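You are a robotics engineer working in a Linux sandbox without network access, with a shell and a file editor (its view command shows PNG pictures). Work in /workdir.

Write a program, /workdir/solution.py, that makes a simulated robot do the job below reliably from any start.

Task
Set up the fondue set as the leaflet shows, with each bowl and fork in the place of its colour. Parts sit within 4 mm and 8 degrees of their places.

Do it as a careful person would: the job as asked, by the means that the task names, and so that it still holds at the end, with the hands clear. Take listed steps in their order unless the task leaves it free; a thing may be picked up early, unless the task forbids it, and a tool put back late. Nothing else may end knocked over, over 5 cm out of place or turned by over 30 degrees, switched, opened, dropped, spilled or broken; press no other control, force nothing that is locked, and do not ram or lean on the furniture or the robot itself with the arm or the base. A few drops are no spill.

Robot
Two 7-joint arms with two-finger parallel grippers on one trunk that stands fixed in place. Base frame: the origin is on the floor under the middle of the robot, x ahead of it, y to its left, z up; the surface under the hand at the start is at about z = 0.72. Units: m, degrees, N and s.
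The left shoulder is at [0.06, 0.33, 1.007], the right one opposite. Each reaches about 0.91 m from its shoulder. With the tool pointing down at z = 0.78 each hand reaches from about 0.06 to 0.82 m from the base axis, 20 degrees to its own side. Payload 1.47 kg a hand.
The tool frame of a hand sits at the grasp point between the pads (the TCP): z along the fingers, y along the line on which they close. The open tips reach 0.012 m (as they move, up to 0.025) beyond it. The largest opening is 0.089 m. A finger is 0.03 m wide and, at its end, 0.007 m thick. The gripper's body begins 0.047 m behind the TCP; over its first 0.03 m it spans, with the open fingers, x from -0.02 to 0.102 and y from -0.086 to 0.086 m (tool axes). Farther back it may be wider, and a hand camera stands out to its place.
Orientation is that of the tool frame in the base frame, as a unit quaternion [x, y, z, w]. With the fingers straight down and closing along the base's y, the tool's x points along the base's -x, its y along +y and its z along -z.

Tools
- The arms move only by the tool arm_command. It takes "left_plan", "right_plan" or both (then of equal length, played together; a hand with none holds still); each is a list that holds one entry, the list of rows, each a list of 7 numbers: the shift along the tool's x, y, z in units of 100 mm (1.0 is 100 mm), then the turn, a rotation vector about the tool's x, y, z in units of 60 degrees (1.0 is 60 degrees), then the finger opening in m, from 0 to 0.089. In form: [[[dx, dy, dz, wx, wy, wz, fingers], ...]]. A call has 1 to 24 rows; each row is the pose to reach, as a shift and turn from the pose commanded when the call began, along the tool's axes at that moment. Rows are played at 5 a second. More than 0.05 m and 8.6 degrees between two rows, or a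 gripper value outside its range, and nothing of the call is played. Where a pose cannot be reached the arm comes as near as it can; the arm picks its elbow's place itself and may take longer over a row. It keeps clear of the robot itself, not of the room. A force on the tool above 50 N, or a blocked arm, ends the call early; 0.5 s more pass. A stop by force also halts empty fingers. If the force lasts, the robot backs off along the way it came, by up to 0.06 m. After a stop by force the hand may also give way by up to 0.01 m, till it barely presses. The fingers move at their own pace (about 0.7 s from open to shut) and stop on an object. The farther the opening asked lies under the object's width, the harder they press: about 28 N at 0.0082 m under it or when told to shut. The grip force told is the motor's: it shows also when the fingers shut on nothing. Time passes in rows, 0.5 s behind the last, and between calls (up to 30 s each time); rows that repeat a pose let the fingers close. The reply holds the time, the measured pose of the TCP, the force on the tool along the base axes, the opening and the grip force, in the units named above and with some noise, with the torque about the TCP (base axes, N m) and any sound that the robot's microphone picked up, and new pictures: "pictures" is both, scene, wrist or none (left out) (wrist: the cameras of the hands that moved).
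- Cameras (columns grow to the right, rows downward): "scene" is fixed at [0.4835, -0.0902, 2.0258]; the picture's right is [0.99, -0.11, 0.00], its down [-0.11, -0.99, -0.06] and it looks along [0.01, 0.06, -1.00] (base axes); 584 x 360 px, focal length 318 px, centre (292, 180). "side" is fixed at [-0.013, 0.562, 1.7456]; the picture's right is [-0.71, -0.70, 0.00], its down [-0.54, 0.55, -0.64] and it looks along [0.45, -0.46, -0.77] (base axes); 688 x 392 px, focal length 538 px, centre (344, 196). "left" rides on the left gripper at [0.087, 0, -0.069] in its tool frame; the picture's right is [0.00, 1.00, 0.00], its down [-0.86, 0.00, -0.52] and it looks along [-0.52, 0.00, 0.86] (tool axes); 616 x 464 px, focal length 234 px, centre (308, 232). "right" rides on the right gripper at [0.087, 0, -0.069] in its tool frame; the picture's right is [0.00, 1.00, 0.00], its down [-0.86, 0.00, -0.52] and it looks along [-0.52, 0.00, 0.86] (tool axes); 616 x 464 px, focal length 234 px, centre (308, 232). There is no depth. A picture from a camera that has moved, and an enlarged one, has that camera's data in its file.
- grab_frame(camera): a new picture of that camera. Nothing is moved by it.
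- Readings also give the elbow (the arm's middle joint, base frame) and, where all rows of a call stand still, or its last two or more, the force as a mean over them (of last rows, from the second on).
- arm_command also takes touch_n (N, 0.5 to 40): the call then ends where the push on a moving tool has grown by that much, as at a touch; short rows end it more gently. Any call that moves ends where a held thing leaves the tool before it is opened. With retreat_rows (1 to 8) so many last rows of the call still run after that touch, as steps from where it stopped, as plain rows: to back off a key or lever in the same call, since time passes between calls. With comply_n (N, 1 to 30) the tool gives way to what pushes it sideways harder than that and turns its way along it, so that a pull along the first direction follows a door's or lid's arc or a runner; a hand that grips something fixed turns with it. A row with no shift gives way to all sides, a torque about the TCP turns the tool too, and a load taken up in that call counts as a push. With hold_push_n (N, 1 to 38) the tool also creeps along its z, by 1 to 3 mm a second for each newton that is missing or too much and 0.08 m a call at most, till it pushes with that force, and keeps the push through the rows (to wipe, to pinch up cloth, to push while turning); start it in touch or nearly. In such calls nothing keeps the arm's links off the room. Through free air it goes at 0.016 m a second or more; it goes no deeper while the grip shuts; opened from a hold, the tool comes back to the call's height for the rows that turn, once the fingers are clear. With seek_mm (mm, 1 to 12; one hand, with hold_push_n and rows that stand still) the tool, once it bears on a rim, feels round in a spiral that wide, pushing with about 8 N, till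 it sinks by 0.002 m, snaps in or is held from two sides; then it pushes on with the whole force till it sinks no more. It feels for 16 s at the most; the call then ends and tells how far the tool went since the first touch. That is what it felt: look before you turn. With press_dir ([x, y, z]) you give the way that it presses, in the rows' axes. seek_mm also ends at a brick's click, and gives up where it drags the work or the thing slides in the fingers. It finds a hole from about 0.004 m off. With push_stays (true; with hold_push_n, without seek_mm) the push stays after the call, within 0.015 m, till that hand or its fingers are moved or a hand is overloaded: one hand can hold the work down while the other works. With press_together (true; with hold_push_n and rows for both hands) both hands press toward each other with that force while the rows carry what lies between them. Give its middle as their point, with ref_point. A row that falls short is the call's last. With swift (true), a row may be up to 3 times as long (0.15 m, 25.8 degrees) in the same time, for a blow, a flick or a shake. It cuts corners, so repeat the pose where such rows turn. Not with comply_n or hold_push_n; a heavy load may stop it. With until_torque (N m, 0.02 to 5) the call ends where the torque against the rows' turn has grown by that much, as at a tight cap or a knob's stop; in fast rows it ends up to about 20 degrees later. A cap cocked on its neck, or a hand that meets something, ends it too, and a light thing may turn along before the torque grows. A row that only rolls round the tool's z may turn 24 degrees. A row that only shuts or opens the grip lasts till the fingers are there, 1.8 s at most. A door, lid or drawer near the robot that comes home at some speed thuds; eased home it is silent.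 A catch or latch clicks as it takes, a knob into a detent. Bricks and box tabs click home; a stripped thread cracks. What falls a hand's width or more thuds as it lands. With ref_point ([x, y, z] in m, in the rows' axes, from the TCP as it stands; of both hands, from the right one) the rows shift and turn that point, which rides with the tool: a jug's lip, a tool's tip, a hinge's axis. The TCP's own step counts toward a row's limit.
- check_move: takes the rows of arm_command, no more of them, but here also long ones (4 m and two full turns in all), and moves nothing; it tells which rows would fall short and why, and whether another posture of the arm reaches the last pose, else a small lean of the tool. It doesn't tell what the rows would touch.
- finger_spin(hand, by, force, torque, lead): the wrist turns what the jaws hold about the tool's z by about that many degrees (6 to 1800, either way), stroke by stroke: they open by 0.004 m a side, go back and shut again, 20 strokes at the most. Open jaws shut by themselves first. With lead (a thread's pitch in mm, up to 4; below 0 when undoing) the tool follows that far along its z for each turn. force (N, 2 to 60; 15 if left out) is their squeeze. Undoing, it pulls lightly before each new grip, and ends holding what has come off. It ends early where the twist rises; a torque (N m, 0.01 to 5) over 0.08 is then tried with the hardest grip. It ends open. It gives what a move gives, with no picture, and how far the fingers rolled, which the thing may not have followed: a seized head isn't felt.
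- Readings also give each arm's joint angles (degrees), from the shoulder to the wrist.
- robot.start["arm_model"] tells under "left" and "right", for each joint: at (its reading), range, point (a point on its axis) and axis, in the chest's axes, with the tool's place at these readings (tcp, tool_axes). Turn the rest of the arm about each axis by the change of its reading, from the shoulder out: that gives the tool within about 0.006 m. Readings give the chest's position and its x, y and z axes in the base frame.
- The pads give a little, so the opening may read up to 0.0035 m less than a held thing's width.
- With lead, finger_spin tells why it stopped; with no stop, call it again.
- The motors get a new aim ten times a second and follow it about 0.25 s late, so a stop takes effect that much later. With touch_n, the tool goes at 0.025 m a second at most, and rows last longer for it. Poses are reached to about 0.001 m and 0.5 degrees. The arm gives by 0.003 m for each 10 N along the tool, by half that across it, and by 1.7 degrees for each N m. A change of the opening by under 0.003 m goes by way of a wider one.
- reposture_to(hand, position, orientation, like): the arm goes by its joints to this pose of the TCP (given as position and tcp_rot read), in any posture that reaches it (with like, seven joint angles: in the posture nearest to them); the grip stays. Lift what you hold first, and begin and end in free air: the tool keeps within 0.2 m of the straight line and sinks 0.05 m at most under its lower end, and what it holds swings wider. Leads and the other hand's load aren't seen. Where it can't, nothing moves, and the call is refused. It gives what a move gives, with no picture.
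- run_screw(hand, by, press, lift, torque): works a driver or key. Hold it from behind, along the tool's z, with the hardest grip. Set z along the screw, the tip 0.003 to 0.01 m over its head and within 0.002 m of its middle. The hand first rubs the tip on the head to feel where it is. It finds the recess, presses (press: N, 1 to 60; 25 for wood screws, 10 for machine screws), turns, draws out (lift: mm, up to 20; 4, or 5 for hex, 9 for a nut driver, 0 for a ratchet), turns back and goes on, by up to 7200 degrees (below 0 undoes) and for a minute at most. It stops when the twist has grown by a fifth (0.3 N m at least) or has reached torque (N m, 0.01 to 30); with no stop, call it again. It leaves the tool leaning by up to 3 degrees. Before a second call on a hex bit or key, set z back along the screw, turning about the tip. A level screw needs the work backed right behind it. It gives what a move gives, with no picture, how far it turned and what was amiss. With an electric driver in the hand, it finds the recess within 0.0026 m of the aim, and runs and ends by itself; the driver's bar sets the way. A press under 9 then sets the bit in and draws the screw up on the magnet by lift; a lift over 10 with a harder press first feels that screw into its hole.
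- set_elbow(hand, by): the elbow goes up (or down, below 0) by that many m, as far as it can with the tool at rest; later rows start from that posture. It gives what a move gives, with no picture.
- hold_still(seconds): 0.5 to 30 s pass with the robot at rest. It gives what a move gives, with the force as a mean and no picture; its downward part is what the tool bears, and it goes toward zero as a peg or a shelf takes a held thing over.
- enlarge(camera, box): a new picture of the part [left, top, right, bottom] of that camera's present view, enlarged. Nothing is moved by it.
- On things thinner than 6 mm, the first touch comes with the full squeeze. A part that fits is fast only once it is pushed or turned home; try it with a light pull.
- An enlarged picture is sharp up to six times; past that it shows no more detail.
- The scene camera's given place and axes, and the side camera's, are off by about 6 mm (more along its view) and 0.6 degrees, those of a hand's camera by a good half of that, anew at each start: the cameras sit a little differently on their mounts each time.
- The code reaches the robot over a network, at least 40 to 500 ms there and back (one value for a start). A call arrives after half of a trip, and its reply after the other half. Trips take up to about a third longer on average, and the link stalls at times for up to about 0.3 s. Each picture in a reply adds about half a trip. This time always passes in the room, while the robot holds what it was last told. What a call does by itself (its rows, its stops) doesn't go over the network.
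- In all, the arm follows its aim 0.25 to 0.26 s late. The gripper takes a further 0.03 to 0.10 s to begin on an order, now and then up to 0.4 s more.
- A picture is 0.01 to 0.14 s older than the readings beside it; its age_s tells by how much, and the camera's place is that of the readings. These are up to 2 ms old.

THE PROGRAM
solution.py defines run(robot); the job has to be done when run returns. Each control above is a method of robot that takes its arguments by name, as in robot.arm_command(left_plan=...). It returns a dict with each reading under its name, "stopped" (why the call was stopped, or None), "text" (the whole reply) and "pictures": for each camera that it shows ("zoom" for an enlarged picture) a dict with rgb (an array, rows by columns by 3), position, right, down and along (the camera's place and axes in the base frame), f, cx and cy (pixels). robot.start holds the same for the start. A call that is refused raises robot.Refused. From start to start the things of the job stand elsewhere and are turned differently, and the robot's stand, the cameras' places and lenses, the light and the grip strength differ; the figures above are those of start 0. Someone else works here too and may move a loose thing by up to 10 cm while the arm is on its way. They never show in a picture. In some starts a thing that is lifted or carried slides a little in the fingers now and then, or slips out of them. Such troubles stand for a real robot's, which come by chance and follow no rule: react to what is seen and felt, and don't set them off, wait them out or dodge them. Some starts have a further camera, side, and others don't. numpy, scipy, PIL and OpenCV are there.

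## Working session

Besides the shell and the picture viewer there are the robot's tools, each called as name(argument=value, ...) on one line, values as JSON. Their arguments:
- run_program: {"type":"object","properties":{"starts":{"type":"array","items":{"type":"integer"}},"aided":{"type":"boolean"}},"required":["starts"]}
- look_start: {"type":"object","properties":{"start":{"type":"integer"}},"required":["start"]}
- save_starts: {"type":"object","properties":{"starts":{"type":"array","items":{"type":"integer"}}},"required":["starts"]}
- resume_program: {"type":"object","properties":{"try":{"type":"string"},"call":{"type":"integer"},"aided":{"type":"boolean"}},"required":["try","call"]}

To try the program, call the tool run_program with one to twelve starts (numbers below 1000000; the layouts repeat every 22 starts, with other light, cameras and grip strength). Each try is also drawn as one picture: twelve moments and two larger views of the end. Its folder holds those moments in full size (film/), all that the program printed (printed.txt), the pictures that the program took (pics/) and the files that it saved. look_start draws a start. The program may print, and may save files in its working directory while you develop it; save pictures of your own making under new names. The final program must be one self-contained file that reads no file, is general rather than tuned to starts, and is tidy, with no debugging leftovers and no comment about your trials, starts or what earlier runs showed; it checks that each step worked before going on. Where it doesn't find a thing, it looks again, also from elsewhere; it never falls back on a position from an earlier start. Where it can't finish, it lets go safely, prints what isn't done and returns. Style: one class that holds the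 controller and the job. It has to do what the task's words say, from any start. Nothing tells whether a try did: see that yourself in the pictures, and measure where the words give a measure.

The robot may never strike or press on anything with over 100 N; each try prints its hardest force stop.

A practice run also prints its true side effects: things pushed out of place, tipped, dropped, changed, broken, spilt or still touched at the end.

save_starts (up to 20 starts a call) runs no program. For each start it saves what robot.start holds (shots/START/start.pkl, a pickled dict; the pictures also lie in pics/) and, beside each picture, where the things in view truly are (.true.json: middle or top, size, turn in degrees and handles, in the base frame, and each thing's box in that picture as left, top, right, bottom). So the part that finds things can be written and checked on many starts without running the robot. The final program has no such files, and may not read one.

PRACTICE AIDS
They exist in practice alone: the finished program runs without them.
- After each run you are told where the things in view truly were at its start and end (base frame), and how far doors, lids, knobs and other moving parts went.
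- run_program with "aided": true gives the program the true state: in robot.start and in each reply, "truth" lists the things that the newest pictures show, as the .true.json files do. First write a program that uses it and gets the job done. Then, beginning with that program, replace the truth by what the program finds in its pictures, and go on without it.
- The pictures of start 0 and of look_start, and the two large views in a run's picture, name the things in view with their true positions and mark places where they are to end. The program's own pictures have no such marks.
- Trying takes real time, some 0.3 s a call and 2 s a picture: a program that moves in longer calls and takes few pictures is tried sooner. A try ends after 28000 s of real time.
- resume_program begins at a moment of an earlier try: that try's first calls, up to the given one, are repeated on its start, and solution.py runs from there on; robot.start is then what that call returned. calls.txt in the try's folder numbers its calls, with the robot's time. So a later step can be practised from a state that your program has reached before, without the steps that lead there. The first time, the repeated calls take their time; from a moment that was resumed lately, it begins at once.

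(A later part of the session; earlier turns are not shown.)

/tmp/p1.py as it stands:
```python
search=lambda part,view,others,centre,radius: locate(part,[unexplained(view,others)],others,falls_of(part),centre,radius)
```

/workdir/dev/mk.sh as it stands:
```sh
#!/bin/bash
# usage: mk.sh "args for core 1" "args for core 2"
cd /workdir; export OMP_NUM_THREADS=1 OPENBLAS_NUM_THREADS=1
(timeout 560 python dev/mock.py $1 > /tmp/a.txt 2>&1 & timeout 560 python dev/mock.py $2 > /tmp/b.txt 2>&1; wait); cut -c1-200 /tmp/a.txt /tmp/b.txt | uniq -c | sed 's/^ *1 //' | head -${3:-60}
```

```bash
cd /workdir; cat src/e_plan.py; sed -n 1,200p src/f_job.py
```

```text
# ---------------------------------------------------------------- planning

ROOM = 0.014    # how much wider than a part the fingers open around it
HOVER = 0.025   # how high over its seat a part is measured before it is set in
BALL = unit(np.array([way for way in itertools.product((-1, 0, 1), repeat=3) if any(way)], float))


def grasp_at(place, width, contact, cost):
    """A way to hold a part: the tool's pose in the part's axes, and the middle of the pads' touch in the tool's."""
    return Record(place=place, width=width, opening=min(width + ROOM, WIDEST), contact=contact, cost=cost)


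@functools.lru_cache(maxsize=None)
def grasps_of_kind(name, lying):
    """The ways to hold a kind of part, but for the swing about its axis. A lying leg is also held end to end."""
    grasps, span = [], np.ptp(SHAPES[name].skin[:, 2])
    options = [option for option in KINDS[name].grips if lying or not option.lying]
    for option, lean in itertools.product(options, range(-170, 181, 10)):
        pad = grid(np.linspace(-0.5, 0.5, 34) * PAD_WIDTH, 0, fingertip(option.width) - np.arange(31) * MM)
        leaned = apply(tool_pose([0, 0, 0, 0, lean, 0]), pad)
        rise = option.low - leaned[:, 2].min() if abs(lean) <= 90 else option.high - leaned[:, 2].max()
        touching = (leaned[:, 2] + rise < option.high) & (leaned[:, 2] + rise > max(option.low, 0))
        hidden = 38 < lean < 65 and SHAPES[name].slender
        for side in (1, -1) if option.radius else (0,):
            place = tool_pose([-leaned[touching, 0].mean(), side * option.radius, rise, 0, lean, 0])
            grasps.append(grasp_at(place, option.width, pad[touching].mean(axis=0), option.cost + 0.7 * hidden))
    if lying and SHAPES[name].slender and span < WIDEST - 0.01:
        for side, across in itertools.product((1, -1), (0, -0.013, 0.013)):
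            contact = np.array([across, 0, fingertip(span) - 0.005])
            place = pose(span / 2 * UP, 'x', 90 * side) @ pose(-contact)
            grasps.append(grasp_at(place, span, contact, 1 + 50 * abs(across)))
    return grasps


def grasps_of(part):
    """The ways to hold a part as it stands or lies."""
    grasps, up = [], part.pose[2, :3]
    swings = np.array([pose(angles=heading(up) + swing) for swing in range(0, 360, 10)])
    floor = skin_at(part)[:, 2].min() + 0.5 * MM if up[2] < 0.9 else 0
    for grasp in grasps_of_kind(part.kind, abs(up[2]) < 0.7):
        for place in swings @ grasp.place:
            slant, steep = up @ place[:3, 1], -up @ place[:3, 2]
            if abs(slant) < 0.4 and steep > 0.3:
                unseen = max(0, -15 * place[:2, 0] @ part.shape.middle[:2])
                sunk = max(0, floor - apply(part.pose @ place, fingers(round(grasp.width / MM))[1])[:, 2].min())
                grasps.append(grasp_at(shifted(place, up * sunk), grasp.width, grasp.contact,
                                       grasp.cost + 2 * (1 - steep) + 8 * slant ** 2 + unseen))
    return grasps


def twisted(grasp, degrees):
    """The tool's pose in the part's axes if the part has turned between the pads."""
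    return grasp.place @ pose(grasp.contact, 'y', degrees) @ pose(-grasp.contact)


def way_in(tool):
    """The most nearly upward direction in which open fingers come off what is between them."""
    return unit(UP - tool[2, 1] * tool[:3, 1])


def arm_skin(shoulder, tools, opening, load=np.zeros((0, 3))):
    """Points on the hand, wrist and forearm, and on the load, for each of the tool's poses."""
    skin = np.vstack([fingers(round(opening / MM))[1], PALM_SKIN, load])
    posture = arm_posture(shoulder, tools)
    joints = [posture.wrist + part * (posture.elbow - posture.wrist) for part in (0, 0.25, 0.5)]
    joints.append(tools[:, :3, 3] - WRIST[1] * tools[:, :3, 2])
    return np.concatenate([skin @ tools[:, :3, :3].transpose(0, 2, 1) + tools[:, None, :3, 3]]
                          + [joint[:, None] + 0.06 * BALL for joint in joints], axis=1)


def free_room(points, things, limit):
    """The least distance from the points to the table and the things, up to the limit."""
    columns = np.ascontiguousarray(points.reshape(-1, 3).T)
    low, high = columns.min(axis=1, initial=np.inf), columns.max(axis=1, initial=-np.inf)
    limit = min(limit, low[2] - TABLE)
    for thing, solid in ((thing, solid) for thing in things for solid in thing.shape.solids):
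        place = thing.pose @ solid.place
        centre, half = place[:3, 3], np.abs(place[:3, :3]) @ solid.half + max(limit, 0)
        if (centre - half < high).all() and (centre + half > low).all():
            near = columns
            for axis in (2, 0, 1):
                near = near.compress(np.abs(near[axis] - centre[axis]) < half[axis], axis=1)
            limit = distance_to(solid, unapply(place, near.T)).min(initial=limit)
    return limit


def crowding(shoulder, tool, opening, things):
    """The cost of coming down on a part with the tool, by how close the hand comes to the things."""
    heights = np.array([0, 0.012, 0.025, 0.045, 0.07, 0.1])
    points = arm_skin(shoulder, shifted(np.tile(tool, (6, 1, 1)), heights[:, None] * way_in(tool)), opening)
    tips = points[0, :len(fingers(round(opening / MM))[1])]
    tips[:, 2] = np.maximum(tips[:, 2], tips[:, 2].min() + 7 * MM)
    tight = free_room(tips, things, 0.006)
    wide = free_room(points[:, len(tips):], things, 0.015) if tight > 0.002 else 0
    tight = free_room(points[1:, :len(tips)], things, tight) if wide > 0.003 else 0
    return ((0.006 - tight) / 0.003) ** 2 + ((0.015 - wide) / 0.009) ** 2 if tight > 0.002 else np.inf


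def effort(shoulder, tools, rise):
    """The strain of working at each of the tool's poses and at a height above it."""
    costs = [strain(arm_posture(shoulder, shifted(tools, UP * height))) for height in (-0.005, rise)]
    return np.maximum(*costs) + 0.6 * (1 + tools[:, 2, 2])


def best_move(part, goals, shoulders, others, spoilt, limit=np.inf, held=None):
    """The cheapest hand, grasp and goal by which the part goes to one of the goals in a single move.

    The first of the shoulders' hands is preferred, and tool poses that went wrong earlier are avoided."""
    grasps = [held] if held else grasps_of(part)
    places = np.array([grasp.place for grasp in grasps]).reshape(-1, 4, 4)
    rise = 2 * HOVER + max(goals[0].depth, KINDS[part.kind].depth if part.base else 0)
    best, known = None, {}

    def surcharge(hand, tool, opening, obstacles):
        key = hand, opening, len(obstacles), (np.round(tool * 500) + 0.0).tobytes()
        if key not in known:
            known[key] = crowding(shoulders[hand], tool, opening, obstacles) + sum(
                3 for earlier in spoilt if length(earlier[:3, 3] - tool[:3, 3]) < 0.02
                and length(turn_of(between(earlier, tool))) < 25)
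        return known[key]

    for rank, (hand, shoulder) in enumerate(shoulders.items() if grasps else ()):
        picks = part.pose @ places
        puts = np.array([goal.pose for goal in goals])[:, None] @ places
        costs = (effort(shoulder, puts.reshape(-1, 4, 4), rise).reshape(len(goals), -1)
                 + (0 if held else effort(shoulder, picks, rise)) + [grasp.cost for grasp in grasps]
                 + angle(picks[:, :3, 0], puts[..., :3, 0]) / 400 + 0.3 * rank)
        for goal, index in zip(*np.unravel_index(np.argsort(costs, axis=None), costs.shape)):
            cost, opening = costs[goal, index], grasps[index].opening
            if cost >= 0.85 * limit - 0.05:
                break
            cost += 0 if held else surcharge(hand, picks[index], opening, others + [part])
            if cost < limit:
                cost += surcharge(hand, puts[goal, index], opening, others)
            if cost < limit:
                best, limit = Record(hand=hand, grasp=grasps[index], goal=goals[goal], cost=cost), cost
    return best


def path_through(shoulder, corners, step):
    """Tool poses along corners given as coordinates whose swing is counted from the arm's own direction."""
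    pieces = [np.linspace(start, end, 1 + int(max(1, np.ceil(length((end - start)[:3]) / step),
                                                  np.ceil((length((end - start)[3:]) + 200 * length((end - start)[:2]))
                                                          / (200 * step)))))[1:]
              for start, end in zip(corners[:-1], corners[1:])]
    coordinates = np.vstack(pieces)
    coordinates[:, 3] += heading(coordinates[:, :3] - shoulder)
    return tool_pose(coordinates)


def clear_path(shoulder, start, end, opening, load, things, step):
    """A short and low way between two poses of the tool on which the arm and its load touch nothing.

    Only near an end that is tight may the way be as tight. The narrower it is, the shorter are its steps."""
    ends = np.array([coordinates_of(start), coordinates_of(end)])
    ends[:, 3] = wrapped(ends[:, 3] - heading(ends[:, :3] - shoulder))
    inward = np.c_[unit((shoulder - ends[:, :3]) * [1, 1, 0]), np.zeros((2, 3))]
    routes = [ends]
    heights = np.arange(0.78, 1.13, 0.025)
    for height, pull, drawn in itertools.product(heights, (0, 0.04, 0.1, -0.06), (0, 0.1, 0.2, -0.1)):
        tops = ends + pull * inward
        tops[:, 2] = np.maximum(ends[:, 2], height)
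        middle = tops.mean(axis=0) + drawn * inward.mean(axis=0)
        for lean in (middle[4], middle[4] / 2 + 7, 0):
            routes.append(np.array([ends[0], tops[0], np.r_[middle[:4], lean, middle[5]], tops[1], ends[1]]))
    routes.sort(key=lambda route: sum(length(np.diff(route[:, :3], axis=0)) + np.abs(np.diff(route[:, 4])) / 900))
    end_skins = arm_skin(shoulder, np.array([start, end]), opening, load)
    end_rooms = np.array([free_room(skin, things, 0.02) for skin in end_skins])
    for margin, spare in ((0.015, 0.0), (0.008, 0.1), (0.004, 0.2)):
        for route in routes:
            tools = path_through(shoulder, route, 0.012)
            if np.isfinite(strain(arm_posture(shoulder, tools), spare)).all():
                skins = arm_skin(shoulder, tools, opening, load)
                from_ends = length(skins[:, None, ::20] - end_skins[:, ::20]).mean(axis=2)
                needs = (end_rooms - 1.5 * MM + 0.2 * from_ends).min(axis=1)
                if free_room(skins[needs >= margin], things, margin) >= margin and all(
                        free_room(skin, things, need) >= need for skin, need in zip(skins, needs) if need < margin):
                    return path_through(shoulder, route, min(step, 2.5 * margin))
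    return None


def resting(thing, tilt, turn, height):
    """The pose in which a thing, tilted and turned, rests at a height with its coloured part over the origin."""
    place = pose(axes='xz', angles=(tilt, turn))
    return shifted(place, np.r_[-apply(place, thing.shape.coat)[:, :2].mean(axis=0),
                                height - apply(place, thing.shape.skin)[:, 2].min()])


def stances_of(thing):
    """The ways in which a thing can stand on the table or the tray. The leaflet faces the robot."""
    if thing.kind not in KINDS:
        turns = range(-45, 45, 2) if thing.kind == 'leaflet' else range(0, 360, 4)
        return [resting(thing, 0, turn, TABLE) for turn in turns]
    return [resting(thing, 0, turn, TABLE + (0.016 if thing.kind == 'ring' else 0.004))
            for turn in range(0, KINDS[thing.kind].period or 1, 10)]


def falls_of(part):
    """The ways in which a part may rest after a fall: on the table, on the board or on the stand."""
    if part.shape.slender:
        turns = [(0, 0)] + [(90, turn) for turn in range(0, 360, 6)]
    else:
        turns = [(tilt, turn) for tilt in ((0, 20) if part.kind == 'ring' else range(0, 181, 30))
                 for turn in np.linspace(0, 360, 1 + int(15 * np.sin(np.radians(tilt))), endpoint=False)]
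    return [resting(part, tilt, turn, TABLE + height) for tilt, turn in turns for height in (0.003, 0.024, 0.085)]


def misplacement(part, place):
    """How far (m) a part is from a pose, and by how many degrees it is tilted and spun."""
    change, period = between(place, part.pose), KINDS[part.kind].period
    on_axis = part.shape.middle * UP
    return (length(apply(change, on_axis) - on_axis), angle(change[:3, 2], UP),
            abs(wrapped(heading(change[:3, 0]), period)) if period else 0)


# ---------------------------------------------------------------- the job

SURE = 0.42     # how sure a fit must be for a thing that is where it was expected
PLAIN = 0.55    # and for one that was searched for
# The spots that each hand looks at first, and the areas (middle, radius) in which things are sought first.
SURVEY = {'right': [(0.43, -0.45, TABLE), (0.72, -0.45, TABLE), (0.86, -0.10, 0.82), (0.52, -0.06, TABLE)],
          'left': [(0.44, 0.24, TABLE), (0.73, 0.27, TABLE), (0.86, 0.02, 0.82)]}
AREAS = {'board': ((0.57, -0.05, TABLE), 0.3), 'leaflet': ((0.88, -0.03, TABLE), 0.25)}
WHOLE_TABLE = ((0.6, -0.1, TABLE), 0.65)
PARKING = {'right': tool_pose([0.33, -0.55, 1.12, -30, 0, 0]), 'left': tool_pose([0.33, 0.55, 1.12, 30, 0, 0])}
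LINE_OF_SIGHT = np.array([-np.sin(np.radians(15)), 0, np.cos(np.radians(15))])


class FondueSetter:
    """Drives the arms and sets up the fondue set. A step that goes wrong raises RuntimeError."""

    def __init__(self, robot):
        self.robot = robot
        self.reading = robot.start
        self.shoulders = {hand: np.add(robot.start['arm_model'][hand]['point'][0], robot.start['chest position'])
                          for hand in HANDS}
        self.lenses = {hand: robot.start['pictures'][hand] for hand in HANDS}
        self.cameras = {hand: between(self.tool(hand), camera_pose(self.lenses[hand])) for hand in HANDS}
        self.mounts = {hand: np.eye(4) for hand in HANDS}
        self.openings = dict.fromkeys(HANDS, WIDEST)
        self.active = None
        self.load = None
        self.bumped = False
        self.spoilt = []
        self.vacated = []
        self.parts = [self.new_thing(*step) for step in STEPS]
        self.things = [self.new_thing(name) for name in ('board', 'rack', 'leaflet', 'tray')] + self.parts
        self.board = self.thing('board')

    @staticmethod
    def new_thing(name, colour=None, carrier=None, seat=None):
        return Record(kind=name, shape=SHAPES[name], colour=colour, carrier=carrier, seat=seat, pose=None, base=None,
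                      name=f'{colour} {name}' if name in ('bowl', 'fork') else name, last_seen=None,
                      done=False, given_up=0)

    def thing(self, name):
        return next(thing for thing in self.things if thing.name == name)

    def known(self, but=None):
        return [thing for thing in self.things if thing.pose is not None and thing is not but]

    # ------------------------------------------------------------ moving

    def tool(self, hand):
        result = shifted(np.eye(4), self.reading[f'{hand}_position'])
        result[:3, :3] = Rotation.from_quat(self.reading[f'{hand}_tcp_rot']).as_matrix()
        return result

    def call(self, control, **arguments):
        try:
            self.reading = {**self.reading, **getattr(self.robot, control)(**arguments)}
        except self.robot.Refused as refusal:
            raise RuntimeError(f'{control} was refused: {refusal}') from refusal

    def play(self, hand, poses, **options):
        """Takes the tool through the poses as far as it gets and lets it settle. Tells what stopped it, if anything."""
        poses = [*poses, poses[-1]]
        for first in range(0, len(poses), 24):
            steps = [between(self.tool(hand), place) for place in poses[first:first + 24]]
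            rows = [np.r_[step[:3, 3] / 0.1, turn_of(step) / 60, self.openings[hand]].tolist() for step in steps]
            self.call('arm_command', **{f'{hand}_plan': [rows]}, pictures='none', **options)
            if self.load:
                self.check_load()
            if self.reading['stopped'] or not self.has_reached(hand, poses[first + len(rows) - 1]):
                break
        return self.reading['stopped']

    def slide(self, hand, target, step=0.02, **options):
        return self.play(hand, glide(self.tool(hand), target, step), **options)

    def set_fingers(self, hand, opening):
        self.openings[hand] = float(opening)
        self.play(hand, [self.tool(hand)] * 2)

    def has_reached(self, hand, target, distance=0.008):
        error = between(self.tool(hand), target)
        return length(error[:3, 3]) < distance and length(turn_of(error)) < 3

    def span(self, hand):
        """The widest that the fingers stand on their next move."""
        return max(self.openings[hand], self.reading[f'{hand}_width'])

    def filling(self, hand):
        """Points on what the hand holds, or on the gap in which its empty fingers move, in the tool's axes."""
        if self.load:
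            return apply(np.linalg.inv(self.load.grasp.place), self.load.part.shape.skin)
        side, tip = self.span(hand) / 2 / MM, fingertip(min(self.openings[hand], self.reading[f'{hand}_width'])) / MM
        return skin_of(block((-16.5, -side, tip), (16.5, side + 1, -47)), 0.008)

    def obstacles(self):
        return self.known(self.load and self.load.part)

    def has_room(self, hand, tool, room):
        """Whether the arm, open or with its load, can be at a pose with this much room around it."""
        skin = arm_skin(self.shoulders[hand], tool[None], self.span(hand), self.filling(hand))
        return (np.isfinite(strain(arm_posture(self.shoulders[hand], tool[None]))[0])
                and free_room(skin, self.obstacles(), room) >= room)

    def way(self, hand, start, end):
        return clear_path(self.shoulders[hand], start, end, self.span(hand), self.filling(hand), self.obstacles(),
                          0.025 if self.load else 0.038)

    def travel(self, hand, target):
        """Takes the tool to a pose with the other arm out of the way, if need be by way of its own parking place."""
        if self.active not in (hand, None):
            self.park(self.active)
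        self.active = hand
        if not self.head_for(hand, target):
            self.park(hand)
            if not self.head_for(hand, target):
                self.spoilt.append(target)
                raise RuntimeError(f'the {hand} hand found no way')

    def head_for(self, hand, target):
        """Takes the tool toward a pose on a way that is clear. Tells whether it got there."""
        for _ in range(2):
            self.raise_elbow(hand)
            start = self.tool(hand)
            path = self.way(hand, start, target)
            if path is None:
                if self.has_room(hand, start, 0.01):
                    break
                self.slide(hand, shifted(start, 0.04 * UP), 0.01, touch_n=8)
            elif self.play(hand, [*path, path[-1]]):
                self.spoilt.append(target)
                self.back_off(hand, [start, *path])
                raise RuntimeError(f'the {hand} hand met something')
            elif self.has_reached(hand, target):
                return True
        return False

    def park(self, hand):
        """Takes an arm out of the way, and there back into its usual posture."""
        if not self.head_for(hand, PARKING[hand]) and not self.has_room(hand, self.tool(hand), 0.12):
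            raise RuntimeError(f'the {hand} hand cannot get clear')
        if self.is_wound_up(hand) or not self.has_reached(hand, PARKING[hand]):
            self.raise_elbow(hand)
            self.reposture(hand, PARKING[hand])

    def is_wound_up(self, hand):
        """Whether the arm has wandered into a posture in which its rolling joints are near their ends."""
        return np.abs(self.reading[f'{hand}_joint angles'][:5:2]).max() > 125

    def back_off(self, hand, path):
        """Goes a few steps back along a path on which the arm met something."""
        self.bumped = True
        errors = [between(self.tool(hand), place) for place in path]
        nearest = np.argmin([length(error[:3, 3]) + length(turn_of(error)) / 300 for error in errors])
        for place in path[nearest::-1][1:4]:
            self.slide(hand, place, 0.01, touch_n=15)

    def raise_elbow(self, hand):
        """Brings an elbow that has swung aside back on top, where the planning expects it."""
        offset = arm_posture(self.shoulders[hand], self.tool(hand)[None]).elbow[0] - self.reading[f'{hand}_elbow']
        if length(offset) > 0.12 and offset[2] > 0.01:
            with contextlib.suppress(RuntimeError):
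                self.call('set_elbow', hand=hand, by=float(offset[2]))

    def reposture(self, hand, tool):
        """Takes the arm by its joints into its usual posture for a pose of the tool, if there is a way."""
        with contextlib.suppress(RuntimeError):
            self.call('reposture_to', hand=hand, position=tool[:3, 3].tolist(),
                      orientation=Rotation.from_matrix(tool[:3, :3]).as_quat().tolist(),
                      like=arm_posture(self.shoulders[hand], tool[None]).joints[0].tolist())

    # ------------------------------------------------------------ looking

    def view(self, hand, *points):
        """A picture of the hand's camera, enlarged to the points."""
        lens = self.lenses[hand]
        local = unapply(self.tool(hand) @ self.cameras[hand] @ self.mounts[hand], np.vstack(points))
        pixels = local[:, :2] / np.maximum(local[:, 2:], 0.02) * lens['f'] + [lens['cx'], lens['cy']]
        size = np.array(lens['rgb'].shape[1::-1])
        box = np.r_[np.clip(pixels.min(axis=0) - 10, 0, size - 100), np.clip(pixels.max(axis=0) + 10, 100, size)]
        self.call('enlarge', camera=hand, box=box.astype(int).tolist())
        picture = self.reading['pictures']['zoom']
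        body = Record(pose=camera_pose(picture) @ np.linalg.inv(self.cameras[hand]),
                      shape=Record(solids=fingers(round(self.reading[f'{hand}_width'] / MM))[0]))
        view = make_view(picture, hand, body)
        view.camera = view.given @ self.mounts[hand]
        return view

    def close_views(self, hand, part, tools):
        """Views of a part from each of the tool's poses."""
        views = []
        for tool in tools:
            if not self.has_reached(hand, tool, 0.003):
                self.travel(hand, tool)
            around = circle(part.shape.radius + 0.02, apply(part.pose, part.shape.middle * UP), 0.01)[0]
            views.append(self.view(hand, skin_at(part), around))
        return views

    def beside(self, hand, tool):
```

```bash
cd /workdir; sed -n 200,690p src/f_job.py
```

```text
    def beside(self, hand, tool):
        """A free pose near the tool's that gives a second view of what is under it."""
        sides = sorted((-0.05, 0.05), key=lambda side: side * tool[:3, 1] @ (tool[:3, 3] - self.tool(hand)[:3, 3]))
        choices = [shifted(tool, rise * UP + side * tool[:3, 1]) for rise in (0.02, 0.05, 0.09) for side in sides]
        return next((choice for choice in choices if self.has_room(hand, choice, 0.02)), shifted(tool, 0.05 * UP))

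    def look_at(self, spot, radius, hand=None, swing=0, lean=15, suits=lambda eye: True):
        """A view around a spot from an eye that suits, as near to the swing and lean as the arm allows."""
        spot, distance = np.array(spot), max(0.24, 1.85 * radius)
        hand = self.load.hand if self.load else hand or min(
            HANDS, key=lambda name: length(spot - self.shoulders[name]) - 0.15 * (name == self.active))
        shoulder = self.shoulders[hand]
        choices = np.array(list(itertools.product(range(-90, 91, 15), range(0, 61, 10), (1, 1.25, 1.5))), float)
        tools = tool_pose(np.c_[np.zeros((len(choices), 3)), choices[:, 0] + heading(spot - shoulder), choices[:, 1],
                                np.zeros(len(choices))])
        tools[:, :3, 3] = spot - np.einsum('nij,nj->ni', tools[:, :3, :3],
                                           LINE_OF_SIGHT * distance * choices[:, 2:] + self.cameras[hand][:3, 3])
        costs = (strain(arm_posture(shoulder, tools)) + np.abs(choices[:, 0] - swing) / 40
                 + np.abs(choices[:, 1] - lean) / 20 + 3 * choices[:, 2])
        self.openings[hand] = 0.0 if self.load else WIDEST
        for tool in tools[np.argsort(costs)[:np.isfinite(costs).sum()]]:
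            if (suits(apply(tool, self.cameras[hand][:3, 3])) and self.has_room(hand, tool, 0.03)
                    and self.way(hand, PARKING[hand], tool) is not None):
                self.travel(hand, tool)
                return self.view(hand, *(circle(radius, spot + UP * height, 0.02)[0] for height in (0, 0.03)))
        raise RuntimeError(f'the {hand} hand cannot look there')

    def move_to(self, thing, place):
        """Notes a thing's new pose, and that of what sits in it."""
        before, thing.pose = thing.pose, place
        for part in self.known():
            if part.base is thing:
                self.move_to(part, place @ between(before, part.pose))

    def accept(self, thing, found, least=SURE):
        """Takes over the pose at which a thing was found, if that is sure enough. Tells whether it is."""
        if found.sure >= least:
            self.move_to(thing, found.pose)
        return found.sure >= least

    def lose(self, part):
        part.last_seen, part.pose, part.base, part.done = part.pose, None, None, False

    def measure(self, part, views):
        """Corrects the pose of a part at rest by the views, and notes in which seat it is."""
        if not self.accept(part, settle(part, views, self.known(part))):
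            self.lose(part)
            raise RuntimeError(f'the {part.name} is not where it was')
        self.note_seat(part)

    def measure_spin(self, fork):
        """Corrects the spin of a hanging fork by two slanting views of its tines."""
        tines, spins = apply(fork.pose, TINES), np.arange(-90, 90, 2)

        def in_sight(eye):
            return unhidden(tines + 0.01 * unit(eye - tines), eye, fork, self.known()).mean() > 0.75

        square = wrapped(heading(fork.pose[:3, 0]) - heading(tines[0] - self.shoulders[self.active]), 90)
        views = [self.look_at(fork.pose[:3, 3], 0.012, self.active, square + side, 45, in_sight) for side in (-45, 45)]
        scores = np.mean([tines_scores(fork, view, spins) for view in views], axis=0)
        if scores.max() > 0.4:
            fork.pose = fork.pose @ pose(angles=spins[np.argmax(scores)])
            self.note_seat(fork)

    def note_seat(self, part):
        """Notes whether a part sits in a seat, and whether that is its place."""
        part.base, part.done = None, False
        for base, seat in self.seats_for(part):
            place = self.seat_pose(base, seat)
            distance, tilt, spin = misplacement(part, place)
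            if distance < 0.0035 and tilt < 4:
                part.base, part.done = base, (base.name, seat) == (part.carrier, part.seat) and spin < 5
                axis = middle_of(part) if part.shape.slender else part.pose[:3, 3]
                self.move_to(part, pose((*axis[:2], place[2, 3]), 'z', heading(part.pose[:3, 0])))

    def seats_for(self, part):
        """The free seats that a part of this kind fits, as the carrier and the place in it."""
        seats = [(self.thing(other.carrier), other.seat) for other in self.parts if other.kind == part.kind]
        seats += [(self.thing('rack'), seat) for seat in RACK_SEATS.get(part.kind, ())]
        return [(base, seat) for base, seat in seats if base.pose is not None and (base.done or base.kind not in KINDS)
                and not any(length(other.pose[:3, 3] - self.seat_pose(base, seat)[:3, 3]) < 0.008
                            for other in self.known(part) if other.kind == part.kind)]

    def seat_pose(self, base, seat, spin=0):
        along = heading(base.pose[:3, 1]) if base.kind == 'rack' else heading(self.board.pose[:3, 0])
        return pose(apply(base.pose, np.array(seat) * MM), 'z', along + spin)

    def in_seats(self, part, views, seats):
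        """Copies of a part fitted to the views in each of the seats."""
        trials = [placed(part, self.seat_pose(base, seat)) for base, seat in seats]
        return [refine(trial, showing(trial, views), self.known(part), SEATED, reach=0.004) for trial in trials]

    def spot_standing(self, thing, views, centre, radius):
        """Searches the views for a thing as it stands when it is laid out. Tells whether they plainly show it."""
        others = self.known(thing)
        if thing.kind in RACK_SEATS:
            findings = self.in_seats(thing, views, [seat for seat in self.seats_for(thing) if seat[0].kind == 'rack'])
        else:
            findings = [found for found in locate(thing, views, others, stances_of(thing), np.array(centre), radius)
                        if not is_mistaken(found, views, others)]
        if not findings:
            return False
        if thing.kind not in KINDS:
            return self.accept(thing, fittest(findings), PLAIN - 0.05)
        found = surest(findings)
        thing.last_seen = found.pose
        found = best_spun(found, showing(found, views), others)
        if self.accept(thing, found, SURE if thing.shape.slender else PLAIN):
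            self.note_seat(thing)
        return thing.pose is not None

    def spot_anyhow(self, part, view, centre, radius):
        """Searches a view for a part in any pose, and makes sure of it from two sides. Tells whether it is found."""
        others = self.known(part)
        findings = (self.in_seats(part, [view], self.seats_for(part))
                    + locate(part, [unexplained(view, others)], others, falls_of(part), np.array(centre), radius))
        doubted = []
        for found in sorted(findings, key=lambda found: -found.sure):
            middle = middle_of(found)
            if found.sure < 0.2 or len(doubted) == 3:
                break
            if any(length(middle - earlier) < 0.02 for earlier in doubted):
                continue
            views = [self.look_at(middle, part.shape.reach + 0.04, swing=swing, lean=35) for swing in (-55, 55)]
            ray = (view.camera[:3, 3] - middle) / (view.camera[2, 3] - middle[2])
            trials = [placed(part, shifted(found.pose, rise * ray)) for rise in (0, -0.02, 0.02, 0.045, 0.08)]
            found = fittest(refine(trial, views + [view], others, FALLEN, reach=0.012) for trial in trials)
            found = refine(found, views + [view], others, FALLEN, changes(about_x=(0, -20, 20), about_y=(-20, 20)))
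            found = best_spun(best_flipped(found, views, others), views, others)
            if not crowded(found, others) and self.accept(part, found, SURE if part.shape.slender else PLAIN):
                self.note_seat(part)
                return True
            doubted.append(middle)
        return False

    def find(self, thing):
        """Looks for a thing around where it was last seen, then all over the table. Tells whether it is found."""
        looks = [(spot, 0.25, *slant) for slant in ((45, 15), (-45, 40)) for spot in sum(SURVEY.values(), [])]
        last = thing.last_seen if thing.pose is None else thing.pose
        if last is not None:
            near = np.r_[apply(last, thing.shape.middle)[:2], TABLE + 0.02]
            looks.sort(key=lambda look: length(look[0] - near))
            looks[:0] = [(near, 0.13 + thing.shape.reach, *slant) for slant in ((0, 15), (70, 40), (-70, 40), (0, 55))]
        for spot, radius, swing, lean in looks:
            try:
                view = self.look_at(spot, radius, swing=swing, lean=lean)
                if (self.spot_anyhow(thing, view, spot, radius) if thing.kind in KINDS
                        else self.spot_standing(thing, [view], spot, radius)):
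                    return True
            except RuntimeError as setback:
                print(f'Setback: {setback}.')
        for other in self.known():
            if other.kind == LOOKALIKES.get(thing.kind) and not other.done:
                self.lose(other)
        return False

    def check_furniture(self, thing):
        """Measures the board or the rack anew from two sides, and searches for it if it is gone. Gives the views."""
        for _ in range(2):
            views = [self.look_at(middle_of(thing), 0.19, swing=swing, lean=35) for swing in (-40, 40)]
            if self.accept(thing, refine(thing, views, self.known(thing), FLAT, reach=0.012), PLAIN):
                break
            if not self.find(thing):
                raise RuntimeError(f'the {thing.name} is not to be seen')
        return views

    def calibrate(self, views, centre, radius):
        """Finds the board roughly, then looks at it from all sides to correct the cameras' mounts and so the views.

        Tells whether the board then fits closely."""
        findings = locate(self.board, views, [], stances_of(self.board), np.array(centre), radius)
        if not findings or not self.accept(self.board, fittest(findings), 0.2):
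            return False
        close = [self.look_at(middle_of(self.board) - 0.03 * UP, 0.18, hand, swing, lean)
                 for hand in HANDS[::-1] for swing, lean in ((-75, 15), (0, 40), (75, 15))]
        mounts = dict(self.mounts)
        for reach, used in ((0.015, close), (0.006, views + close), (0.003, views + close)):
            fit(self.board, used, [], FLAT, reach, mounts=mounts)
            for view in views + close:
                view.camera = view.given @ mounts[view.hand]
        if refine(self.board, close, [], FLAT, reach=0.003).sure < 0.65:
            return False
        self.mounts = mounts
        return True

    def survey(self):
        """Looks the table over and finds all things."""
        for swing, lean, area in ((0, 15, AREAS['board']), (45, 30, AREAS['board']), (-45, 30, WHOLE_TABLE)):
            views = [self.look_at(spot, 0.25, hand, swing, lean) for hand in HANDS for spot in SURVEY[hand]]
            if self.calibrate(views, *area):
                break
        else:
            raise RuntimeError('the board is not to be seen')
        for thing in map(self.thing, ('leaflet', 'rack')):
            if not self.spot_standing(thing, views, *AREAS.get(thing.kind, WHOLE_TABLE)) and not self.find(thing):
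                raise RuntimeError(f'the {thing.name} is not to be seen')
        forks = apply(self.thing('rack').pose, np.array([0.05, 0, 0.06]))
        views += [self.look_at(forks, 0.19, swing=swing, lean=45) for swing in (-30, 30)]
        for part in sorted(self.parts, key=lambda part: -part.shape.reach):
            self.spot_standing(part, views, *WHOLE_TABLE)
        for part in self.parts:
            if part.pose is None:
                self.find(part)
        for part in self.known():
            spot = (*middle_of(part)[:2], TABLE)
            if part.kind in ('ring', 'pot', 'lid') and self.spot_standing(self.thing('tray'), views, spot, 0.2):
                break

    # ------------------------------------------------------------ choosing moves

    def goals_in(self, part, base, seat, spins):
        return [Record(base=base, seat=seat, spin=spin, depth=KINDS[part.kind].depth,
                       pose=self.seat_pose(base, seat, spin)) for spin in spins]

    def stops_for(self, part, seats):
        """Seats and flat spots where a part can wait to be gripped anew, in groups that serve the next move alike."""
        period, others = KINDS[part.kind].period, self.known(part)
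        for base, seat in seats:
            for spin in range(0, period or 1, 30):
                yield self.goals_in(part, base, seat, range(spin, spin + 360, period or 10))
        spots = self.vacated + [apply(thing.pose, np.array(spot) * MM) for thing in others
                                for spot in FLAT_SPOTS.get(thing.kind, ())]
        spots.sort(key=lambda spot: length(spot - (0.5, 0, TABLE)))
        stances = [(0, turn) for turn in range(0, period or 1, 30) if not part.shape.slender]
        stances += [(90, turn) for turn in range(0, 360, 30) if part.pose[2, 2] < 0.5]
        for tilt, turn in stances:
            places = [shifted(resting(part, tilt, turn, 0), spot) for spot in spots]
            free = [place for place in places
                    if free_room(apply(place, part.shape.skin) + 0.012 * UP, others, 0.011) >= 0.011]
            for place in free[:3]:
                yield [Record(base=None, depth=0.0, pose=place @ pose(angles=spin))
                       for spin in range(0, 360, 360 if period == 360 else 10)]

    def plan(self, part, straight=True):
        """The next move for a part: into its place, or to a stop on the way from which that is easier."""
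        hands = [self.load.hand] if self.load else sorted(HANDS, key=lambda hand: hand != self.active)
        shoulders, others = {hand: self.shoulders[hand] for hand in hands}, self.known(part)
        held = self.load and self.load.grasp
        finals = self.goals_in(part, self.thing(part.carrier), part.seat, range(0, 360, KINDS[part.kind].period or 10))
        move = best_move(part, finals, shoulders, others, self.spoilt, held=held) if straight else None
        limit, makeshifts = move.cost if move else np.inf, []
        seats = [(base, seat) for base, seat in self.seats_for(part) if straight or seat != part.seat]
        for stops in self.stops_for(part, seats):
            if limit < 4:
                break
            first = best_move(part, stops, shoulders, others, self.spoilt, limit - 2.5, held)
            if first:
                parked = Record(**{**vars(part), 'pose': first.goal.pose, 'base': first.goal.base})
                second = best_move(parked, finals, self.shoulders, others, self.spoilt, limit - 2 - first.cost)
                makeshifts.append(first)
                if second:
                    move, limit = first, 2 + first.cost + second.cost
        if not move and not makeshifts:
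            if not self.load:
                self.lose(part)
            raise RuntimeError(f'no hand can bring the {part.name} to its place')
        return move or min(makeshifts, key=lambda first: first.cost - 10 * first.goal.pose[2, 2])

    # ------------------------------------------------------------ handling

    def above(self, part, grasp):
        """The tool's pose on its way to a grasp, with the fingertips well over the part."""
        tool = part.pose @ grasp.place
        tips = apply(tool, fingers(round(grasp.width / MM))[1])[:, 2].min()
        return shifted(tool, (skin_at(part)[:, 2].max() - tips + 0.03) * way_in(tool))

    def approach(self, part):
        """Brings an open hand over a part and measures it from there, till the chosen grasp holds good."""
        for _ in range(4):
            move, base, expected = self.plan(part), part.base, skin_at(part)
            self.openings[move.hand] = move.grasp.opening
            above = self.above(part, move.grasp)
            views = self.close_views(move.hand, part, [self.beside(move.hand, above), above])
            try:
                self.measure(part, views)
            except RuntimeError:
                if base and base.kind not in KINDS:
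                    self.check_furniture(base)
                raise
            if length(skin_at(part) - expected).max() < 0.012 and np.isfinite(crowding(
                    self.shoulders[move.hand], part.pose @ move.grasp.place, move.grasp.opening, self.known())):
                return move
        raise RuntimeError(f'the {part.name} cannot be measured')

    def pick(self, part, hand, grasp):
        """Grips a part from above it and lifts it."""
        target = part.pose @ grasp.place
        self.slide(hand, shifted(self.above(part, grasp), -0.02 * way_in(target)), 0.01, touch_n=4)
        self.slide(hand, target, 0.01, touch_n=4)
        if self.has_reached(hand, target, 0.0035):
            self.set_fingers(hand, 0)
        if abs(self.reading[f'{hand}_width'] - grasp.width) > min(0.0045, 0.6 * grasp.width):
            self.spoilt.append(target)
            self.set_fingers(hand, grasp.opening)
            self.slide(hand, self.above(part, grasp), 0.01, touch_n=15)
            raise RuntimeError(f'the grip on the {part.name} missed')
        grasp.place = grasp.place @ pose(between(target, self.tool(hand))[:3, 3] * [1, 0, 1])
        if not part.shape.slender and part.pose[2, 3] < TABLE + 0.002 and part.pose[2, 2] > 0.999:
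            self.vacated.append(np.r_[part.pose[:2, 3], TABLE])
        rise = HOVER + (KINDS[part.kind].depth if part.base else 0.02)
        self.load = Record(part=part, hand=hand, grasp=grasp, width=self.reading[f'{hand}_width'], rechecked=0)
        part.base, part.done = None, False
        if self.slide(hand, shifted(self.tool(hand), rise * UP), 0.01, touch_n=20):
            self.spoilt.append(target)
            self.slide(hand, target, 0.005, touch_n=4)
            self.let_go()
            raise RuntimeError(f'the {part.name} does not come free')

    def check_load(self):
        """Follows the held part with the tool, and notices when the fingers have lost it."""
        load = self.load
        load.part.pose = self.tool(load.hand) @ np.linalg.inv(load.grasp.place)
        if self.reading[f'{load.hand}_width'] < 0.4 * load.width:
            self.load = None
            self.lose(load.part)
            raise RuntimeError(f'the {load.part.name} slipped out of the fingers')

    def sight_in(self, goal, doubtful):
        """Measures the seat and the held part in one picture. Unless doubtful, the part has likely stayed fast."""
        part, hand, grasp = self.load.part, self.load.hand, self.load.grasp
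        view = self.view(hand, skin_at(part), circle(0.07, goal.pose[:3, 3] + goal.depth * UP, 0.01)[0])
        tool, others = view.body.pose, self.known(part)
        part.pose = tool @ np.linalg.inv(grasp.place)
        pads = pose(apply(tool, grasp.contact), 'z', heading(tool[:3, 1]) - 90)
        findings = [refine(part, [view], others, play, starts, reach, pads) for play, starts, reach in SLIPS]
        self.accept(part, fittest(findings) if doubtful else plainest(*findings), 0.3)
        grasp.place = between(part.pose, tool)
        if goal.base:
            furniture = self.board if goal.base.kind in KINDS else goal.base
            found = refine(furniture, [view], self.known(furniture), SHIFTED, reach=0.004)
            if not self.accept(furniture, found, 0.35) and not self.load.rechecked:
                raise RuntimeError(f'the {furniture.name} is not where it was')
            goal.pose = self.seat_pose(goal.base, goal.seat, goal.spin)

    def hover(self, goal, doubtful):
        """Brings the held part over its goal and corrects its place there. Tells whether it can go down from there."""
        hand, grasp, height = self.load.hand, self.load.grasp, (goal.depth + HOVER) * UP
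        for _ in range(3):
            if not self.has_reached(hand, shifted(goal.pose @ grasp.place, height), 0.005):
                self.travel(hand, shifted(goal.pose @ grasp.place, height))
            self.sight_in(goal, doubtful)
            seated, doubtful = goal.pose @ grasp.place, False
            if np.isinf(crowding(self.shoulders[hand], seated, grasp.width + ROOM / 2, self.obstacles())):
                break
            if self.has_reached(hand, shifted(seated, height), 0.006):
                return True
        return False

    def set_in(self, seated, depth):
        """Lowers the held part till it bears, and feels around if that is on the rim. Tells whether it went in."""
        hand = self.load.hand
        line_down = shifted(seated, (depth + 0.006) * UP)
        self.slide(hand, line_down, 0.01, touch_n=4)
        slack = np.clip(depth - 0.005, 0.003, 0.02) if depth else 0.01
        for spiral in (3, 5, None):
            line_down[2, 3] = seated[2, 3] - (0.007 if depth else 0.02)
            self.slide(hand, line_down, max(0.002, depth / 18), touch_n=4)
            line_down = self.tool(hand)
            if not (spiral and depth and 0.003 < line_down[2, 3] - seated[2, 3] < 0.02):
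                break
            if self.play(hand, [line_down] * 6, hold_push_n=4, seek_mm=spiral, press_dir=(-line_down[2, :3]).tolist()):
                slack = min(depth - 0.002, 0.02)
            line_down = self.tool(hand)
        short = line_down[2, 3] - seated[2, 3]
        if (short > -0.005 or not depth) and short < slack and angle(line_down[:3, 2], seated[:3, 2]) < 3:
            return True
        self.slide(hand, shifted(line_down, (depth + HOVER - short) * UP), 0.01, touch_n=20)
        return False

    def put(self, goal):
        """Sets the held part down at its goal, lets go and looks how it rests.

        The camera hardly sees a slender part turn between the pads, so after a miss such turns are tried."""
        part, hand, grasp = self.load.part, self.load.hand, self.load.grasp
        turn = np.degrees(0.006 / length(apply(grasp.place, grasp.contact)))
        for misses, turns in enumerate((0, 0, 1, -1, 2, -2, 3, -3) if part.shape.slender and goal.base else (0, 0)):
            if not self.hover(goal, doubtful=misses == 1):
                break
            place = twisted(grasp, turns * turn)
            if self.set_in(goal.pose @ place, goal.depth):
                grasp.place, part.pose = place, self.tool(hand) @ np.linalg.inv(place)
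                self.let_go()
                part.pose, part.base = goal.pose, goal.base
                self.measure(part, self.close_views(hand, part, [self.tool(hand), self.beside(hand, self.tool(hand))]))
                return
        self.spoilt.append(goal.pose @ grasp.place)
        raise RuntimeError(f'the {part.name} does not go where it should')

    def let_go(self):
        load, self.load = self.load, None
        self.set_fingers(load.hand, load.grasp.opening)
        self.slide(load.hand, self.above(load.part, load.grasp), 0.01, touch_n=15)

    # ------------------------------------------------------------ the whole job

    def set_up(self, part):
        """Tries to bring a part to its place, starting over after each setback. Gives the setbacks."""
        self.spoilt, setbacks = [], []
        for _ in range(20):
            try:
                if self.is_wound_up(self.active):
                    self.park(self.active)
                if self.bumped:
                    self.review()
                if self.load:
                    self.load.rechecked += 1
                    self.check_furniture(self.board)
                    self.put(self.plan(part, straight=self.load.rechecked % 2).goal)
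                elif part.pose is None and not self.find(part):
                    return [*setbacks, f'the {part.name} is not to be seen']
                else:
                    move = self.approach(part)
                    if not part.done:
                        self.pick(part, move.hand, move.grasp)
                        self.put(move.goal)
                if part.done and part.kind == 'fork':
                    self.measure_spin(part)
            except RuntimeError as setback:
                print(f'Setback: {setback}.')
                setbacks.append(str(setback))
            if part.done or len(setbacks) >= 4 and len(set(setbacks[-4:])) == 1:
                break
        return setbacks

    def review(self):
        """Looks at the board from two sides and measures again the parts that should sit on it uncovered."""
        views, self.bumped = self.check_furniture(self.board), False
        for part in self.parts:
            cover = KINDS[part.kind].cover
            if part.done and not (cover and self.thing(cover).done):
                try:
                    self.measure(part, views)
                except RuntimeError as setback:
                    print(f'Setback: {setback}.')

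    def stand_back(self):
        """Sets down what is still held and takes the hands clear."""
        try:
            if self.load:
                self.put(self.plan(self.load.part, straight=False).goal)
        except RuntimeError:
            if self.load:
                self.slide(self.load.hand, shifted(self.tool(self.load.hand), -0.3 * UP), 0.01, touch_n=4)
                self.let_go()
        if self.active:
            self.park(self.active)

    def next_part(self):
        """Of the parts in the leaflet's first open step, the one that has been given up least often.

        One that has been given up twice is left out if no later part would cover it."""
        to_do = [part for part in self.parts if not part.done and (part.given_up < 2 or KINDS[part.kind].cover)]
        return min((part for part in to_do if part.kind == to_do[0].kind), key=lambda part: part.given_up, default=None)

    def assemble(self):
        """Sets up part after part, and looks the board over after each setback and at the end."""
        for _ in range(3 * len(self.parts)):
            part = self.next_part()
            if not part or part.given_up == 2:
                break
            setbacks = self.set_up(part)
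            if not part.done:
                part.given_up += 1
                self.stand_back()
            if setbacks or not self.next_part():
                self.review()

    def work(self):
        try:
            for hand in HANDS[::-1]:
                self.reposture(hand, PARKING[hand])
            self.survey()
            self.assemble()
        except RuntimeError as trouble:
            print(f'Stopped: {trouble}.')
        try:
            self.stand_back()
        except RuntimeError as trouble:
            print(f'The hands may not be clear: {trouble}.')
        left_over = [part.name for part in self.parts if not part.done]
        print(f'Not done: {", ".join(left_over)}.' if left_over else 'The fondue set is set up.')


def run(robot):
    FondueSetter(robot).work()
```

```bash
cd /workdir; cp -r src /tmp/src_v9a; time dev/mk.sh "19 3" "0 8"; cat dev/mock.py | head -150
```

```text
start 19
The fondue set is set up.
   244 calls 707s sim 105 pics, cpu 16s, wrong: []
start 3
The fondue set is set up.
   252 calls 745s sim 105 pics, cpu 19s, wrong: []
start 0
The fondue set is set up.
   262 calls 793s sim 105 pics, cpu 36s, wrong: []
start 8
The fondue set is set up.
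   251 calls 747s sim 105 pics, cpu 21s, wrong: []
# usage: mock.py [-d p] layouts...  -- runs the job's logic against a kinematic stand-in with true perception; -d: chance of a drop per carrying call
src=open('/workdir/dev/p1.py').read(); exec(src[:src.index("if __name__")])
import traceback
class Refused(Exception): pass
class Mock:
    Refused=Refused
    def __init__(m,s,drop,seed):
        m.W=world(s); m.start=pickle.load(open(ROOT+f'shots/{s}/start.pkl','rb')); m.rng=np.random.default_rng(seed); m.drop=drop
        m.T={h:m.W.tool(h) for h in HANDS}; m.w={h:0.089 for h in HANDS}; m.held=None; m.rows=0; m.calls=0; m.pics=0; m.events=[]
    def reading(m,stopped=None):
        r={'stopped':stopped}
        for h in HANDS: r[h+'_position']=m.T[h][:3,3].copy(); r[h+'_tcp_rot']=Rotation.from_matrix(m.T[h][:3,:3]).as_quat(); r[h+'_width']=m.w[h]; r[h+'_joint angles']=[0]*7; r[h+'_elbow']=arm_posture(m.W.shoulders[h],m.T[h][None]).elbow[0]
        return r
    def support(m,p):
        for base,seat in [(m.W.thing(o.carrier),o.seat) for o in m.W.parts if o.kind==p.kind]+[(m.W.thing('rack'),s) for s in RACK_SEATS.get(p.kind,())]:
            at=m.W.seat_pose(base,seat)[:3,3]
            if base.pose is not None and length((at-p.pose[:3,3])[:2])<0.003 and p.pose[2,2]>0.99 and abs(p.pose[2,3]-at[2])<0.1 and (base.kind not in KINDS or base.pose[2,3]>0.728): return p.pose[2,3]-at[2]
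        if p.kind=='ring': return skin_at(p)[:,2].min()-TABLE if length(p.pose[:2,3]-m.W.thing('tray').pose[:2,3])>0.14 else skin_at(p)[:,2].min()-TABLE-0.008
        low=skin_at(p)[:,2].min(); c=middle_of(p); floor=TABLE
        for n in ('tray','rack','board'):
            t=m.W.thing(n); s=t.shape.solids[0]
            if (np.abs(unapply(t.pose@s.place,c))[:2]<s.half[:2]).all(): floor=TABLE+2*s.half[2]
        return low-floor
    def arm_command(m,pictures=None,touch_n=None,**k):
        h='right' if 'right_plan' in k else 'left'; rows=np.array(k[h+'_plan'][0]); json.dumps(k); assert 1<=len(rows)<=24; m.calls+=1
        T0=m.T[h]; P=[T0@nudge(np.r_[r[:3]*0.1,np.radians(r[3:6]*60)]) for r in rows]
        for a,b in zip([T0]+P,P):
            d=between(a,b); assert length(d[:3,3])<=0.05 and length(turn_of(d))<=8.6,(length(d[:3,3]),length(turn_of(d)))
        if not touch_n and len(rows)>3:
            Q=[T0]+P; held=m.held if m.held and m.held[0]==h else None; worst=(1,)
            for i in range(len(P)):
                a,b,c=Q[max(i-1,0)],Q[i],Q[i+1]; mid=lambda a,b:a@nudge(np.r_[between(a,b)[:3,3],np.radians(turn_of(between(a,b)))]/2)
                for T in (mid(b,c),mid(mid(a,b),mid(b,c))):
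                    w=m.w[h] if held else m.w[h]+np.clip(rows[0][6]-m.w[h],-0.025*(i+1),0.025*(i+1))
                    sk=arm_skin(m.W.shoulders[h],T[None],w,apply(held[2],held[1].shape.skin) if held else np.zeros((0,3))); O=m.W.known(held and held[1])
                    r=free_room(sk,O,0.005)
                    if r<min(0.003,worst[0]): worst=(r,i,len(P),min(O,key=lambda o:free_room(sk,[o],0.005)).name,held and held[1].name)
            if len(worst)>1: print(f'   NEAR call {m.calls} {worst[0]*1000:.1f}',*worst[1:])
        for T,r in zip(P,rows):
            m.rows+=1; down=T[2,3]<m.T[h][2,3]-1e-5; m.T[h]=T; assert 0<=r[6]<=0.089
            if m.held and m.held[0]==h:
                _,p,g=m.held; p.pose=T@g
                if r[6]>m.w[h]: m.held=None; m.w[h]=r[6]; p.pose=shifted(p.pose,-UP*m.support(p))
                elif touch_n and down and (gap:=m.support(p))<0: m.T[h]=shifted(T,-gap*UP); p.pose=m.T[h]@g; return m.reading('touch')
            elif r[6]==0 and m.w[h]>0:
                near=[(length(skin_at(p)-T[:3,3]).min(),i) for i,p in enumerate(m.W.parts) if p.pose is not None]
                p=m.job.parts[0]; best=None
                for d,i in sorted(near)[:3]:
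                    p=m.W.parts[i]; L=unapply(T,skin_at(p)); L=L[(np.abs(L[:,0])<0.017)&(np.abs(L[:,1])<m.w[h]/2)&(L[:,2]<0.025)&(L[:,2]>-0.02)]
                    if len(L):
                        w=min([g.width for g in KINDS[p.kind].grips]+[0.0763],key=lambda w:abs(w+ROOM-m.w[h]))
                        if abs(w+ROOM-m.w[h])<0.002: best=p,w; break
                if best: m.held=(h,best[0],between(T,best[0].pose)); m.w[h]=best[1]
                else: m.w[h]=0
            else: m.w[h]=r[6]
        if m.held and len(rows)>6 and not touch_n and m.rng.random()<m.drop:
            _,p,g=m.held; m.held=None; m.w[h]=0; tilt=90 if p.shape.slender else m.rng.choice([0,0,0,110,180]) if p.kind=='bowl' else 0
            for _ in range(100):
                p.pose=shifted(resting(p,tilt,m.rng.uniform(0,360),TABLE),np.r_[m.T[h][:2,3]+m.rng.normal(size=2)*0.06,0]); p.pose=shifted(p.pose,-UP*m.support(p))
                if free_room(skin_at(p)+0.004*UP,m.W.known(p),0.01)>0.002: break
            print('   DROP',p.name,tilt,middle_of(p).round(3)); return m.reading('left the tool')
        return m.reading()
    def enlarge(m,camera,box):
        json.dumps(box); m.pics+=1; C=m.T[camera]@m.W.cameras[camera]; L=m.start['pictures'][camera]; assert box[2]>box[0] and box[3]>box[1]
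        k=min(616/(box[2]-box[0]),464/(box[3]-box[1]))/4
        return {'pictures':{'zoom':dict(rgb=np.zeros((116,154,3),np.uint8),position=C[:3,3],right=C[:3,0],down=C[:3,1],along=C[:3,2],f=L['f']*k,cx=77+(L['cx']-(box[0]+box[2])/2)*k,cy=58+(L['cy']-(box[1]+box[3])/2)*k)}}
    def reposture_to(m,hand,position,orientation,like):
        m.T[hand]=shifted(np.eye(4),position); m.T[hand][:3,:3]=Rotation.from_quat(orientation).as_matrix(); return m.reading()
def trues(thing,views): return [t for t in M.W.things if t.name==thing.name and t.pose is not None and any(within(v,project(v,skin_at(t))).mean()>(0.5 if t.kind in KINDS else 0.02) for v in views)]
def refine(thing,views,others,play,starts=changes(),reach=0.008,frame=None):
    found=placed(thing,thing.pose); found.sure=0.1; found.evidence=0
    for t in trues(thing,views):
        if length(middle_of(t)-middle_of(thing))<reach+0.004 and angle(t.pose[:3,2],thing.pose[:3,2])<30: found.pose,found.sure,found.evidence=t.pose.copy(),0.8,50
    return found
def locate(thing,views,others,stances,centre,radius):
    out=[Record(**{**vars(thing),'pose':t.pose.copy(),'sure':0.8,'evidence':50}) for t in trues(thing,views) if length((middle_of(t)-centre)[:2])<radius]
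    return [f for f in out if not crowded(f,others)]
def fit(*a,**k): pass
def tines_scores(f,v,sp): return 0.6-np.abs(sp)/900
def best_spun(f,*a): return f
def best_flipped(f,*a): return f
def unexplained(v,t): return v
def certainty(*a): return 0.8
args=sys.argv[1:]; drop=0
if args[0]=='-d': drop=float(args[1]); args=args[2:]
for s in map(int,args):
    t0=time.time(); M=Mock(s%22,drop,s); J=M.job=FondueSetter(M); print('start',s)
    try: J.work()
    except Exception: print(traceback.format_exc()[-900:])
    bad=[p.name for p in M.W.parts if p.kind!='leg' and (misplacement(p,M.W.seat_pose(M.W.thing(p.carrier),p.seat))>np.array([0.004,8,8])).any()]
    print(f'   {M.calls} calls {M.rows/5+M.calls*0.9+M.pics*0.5:.0f}s sim {M.pics} pics, cpu {time.time()-t0:.0f}s, wrong: {bad}',flush=True)
real	0m57.368s
user	1m29.372s
sys	0m1.956s
```

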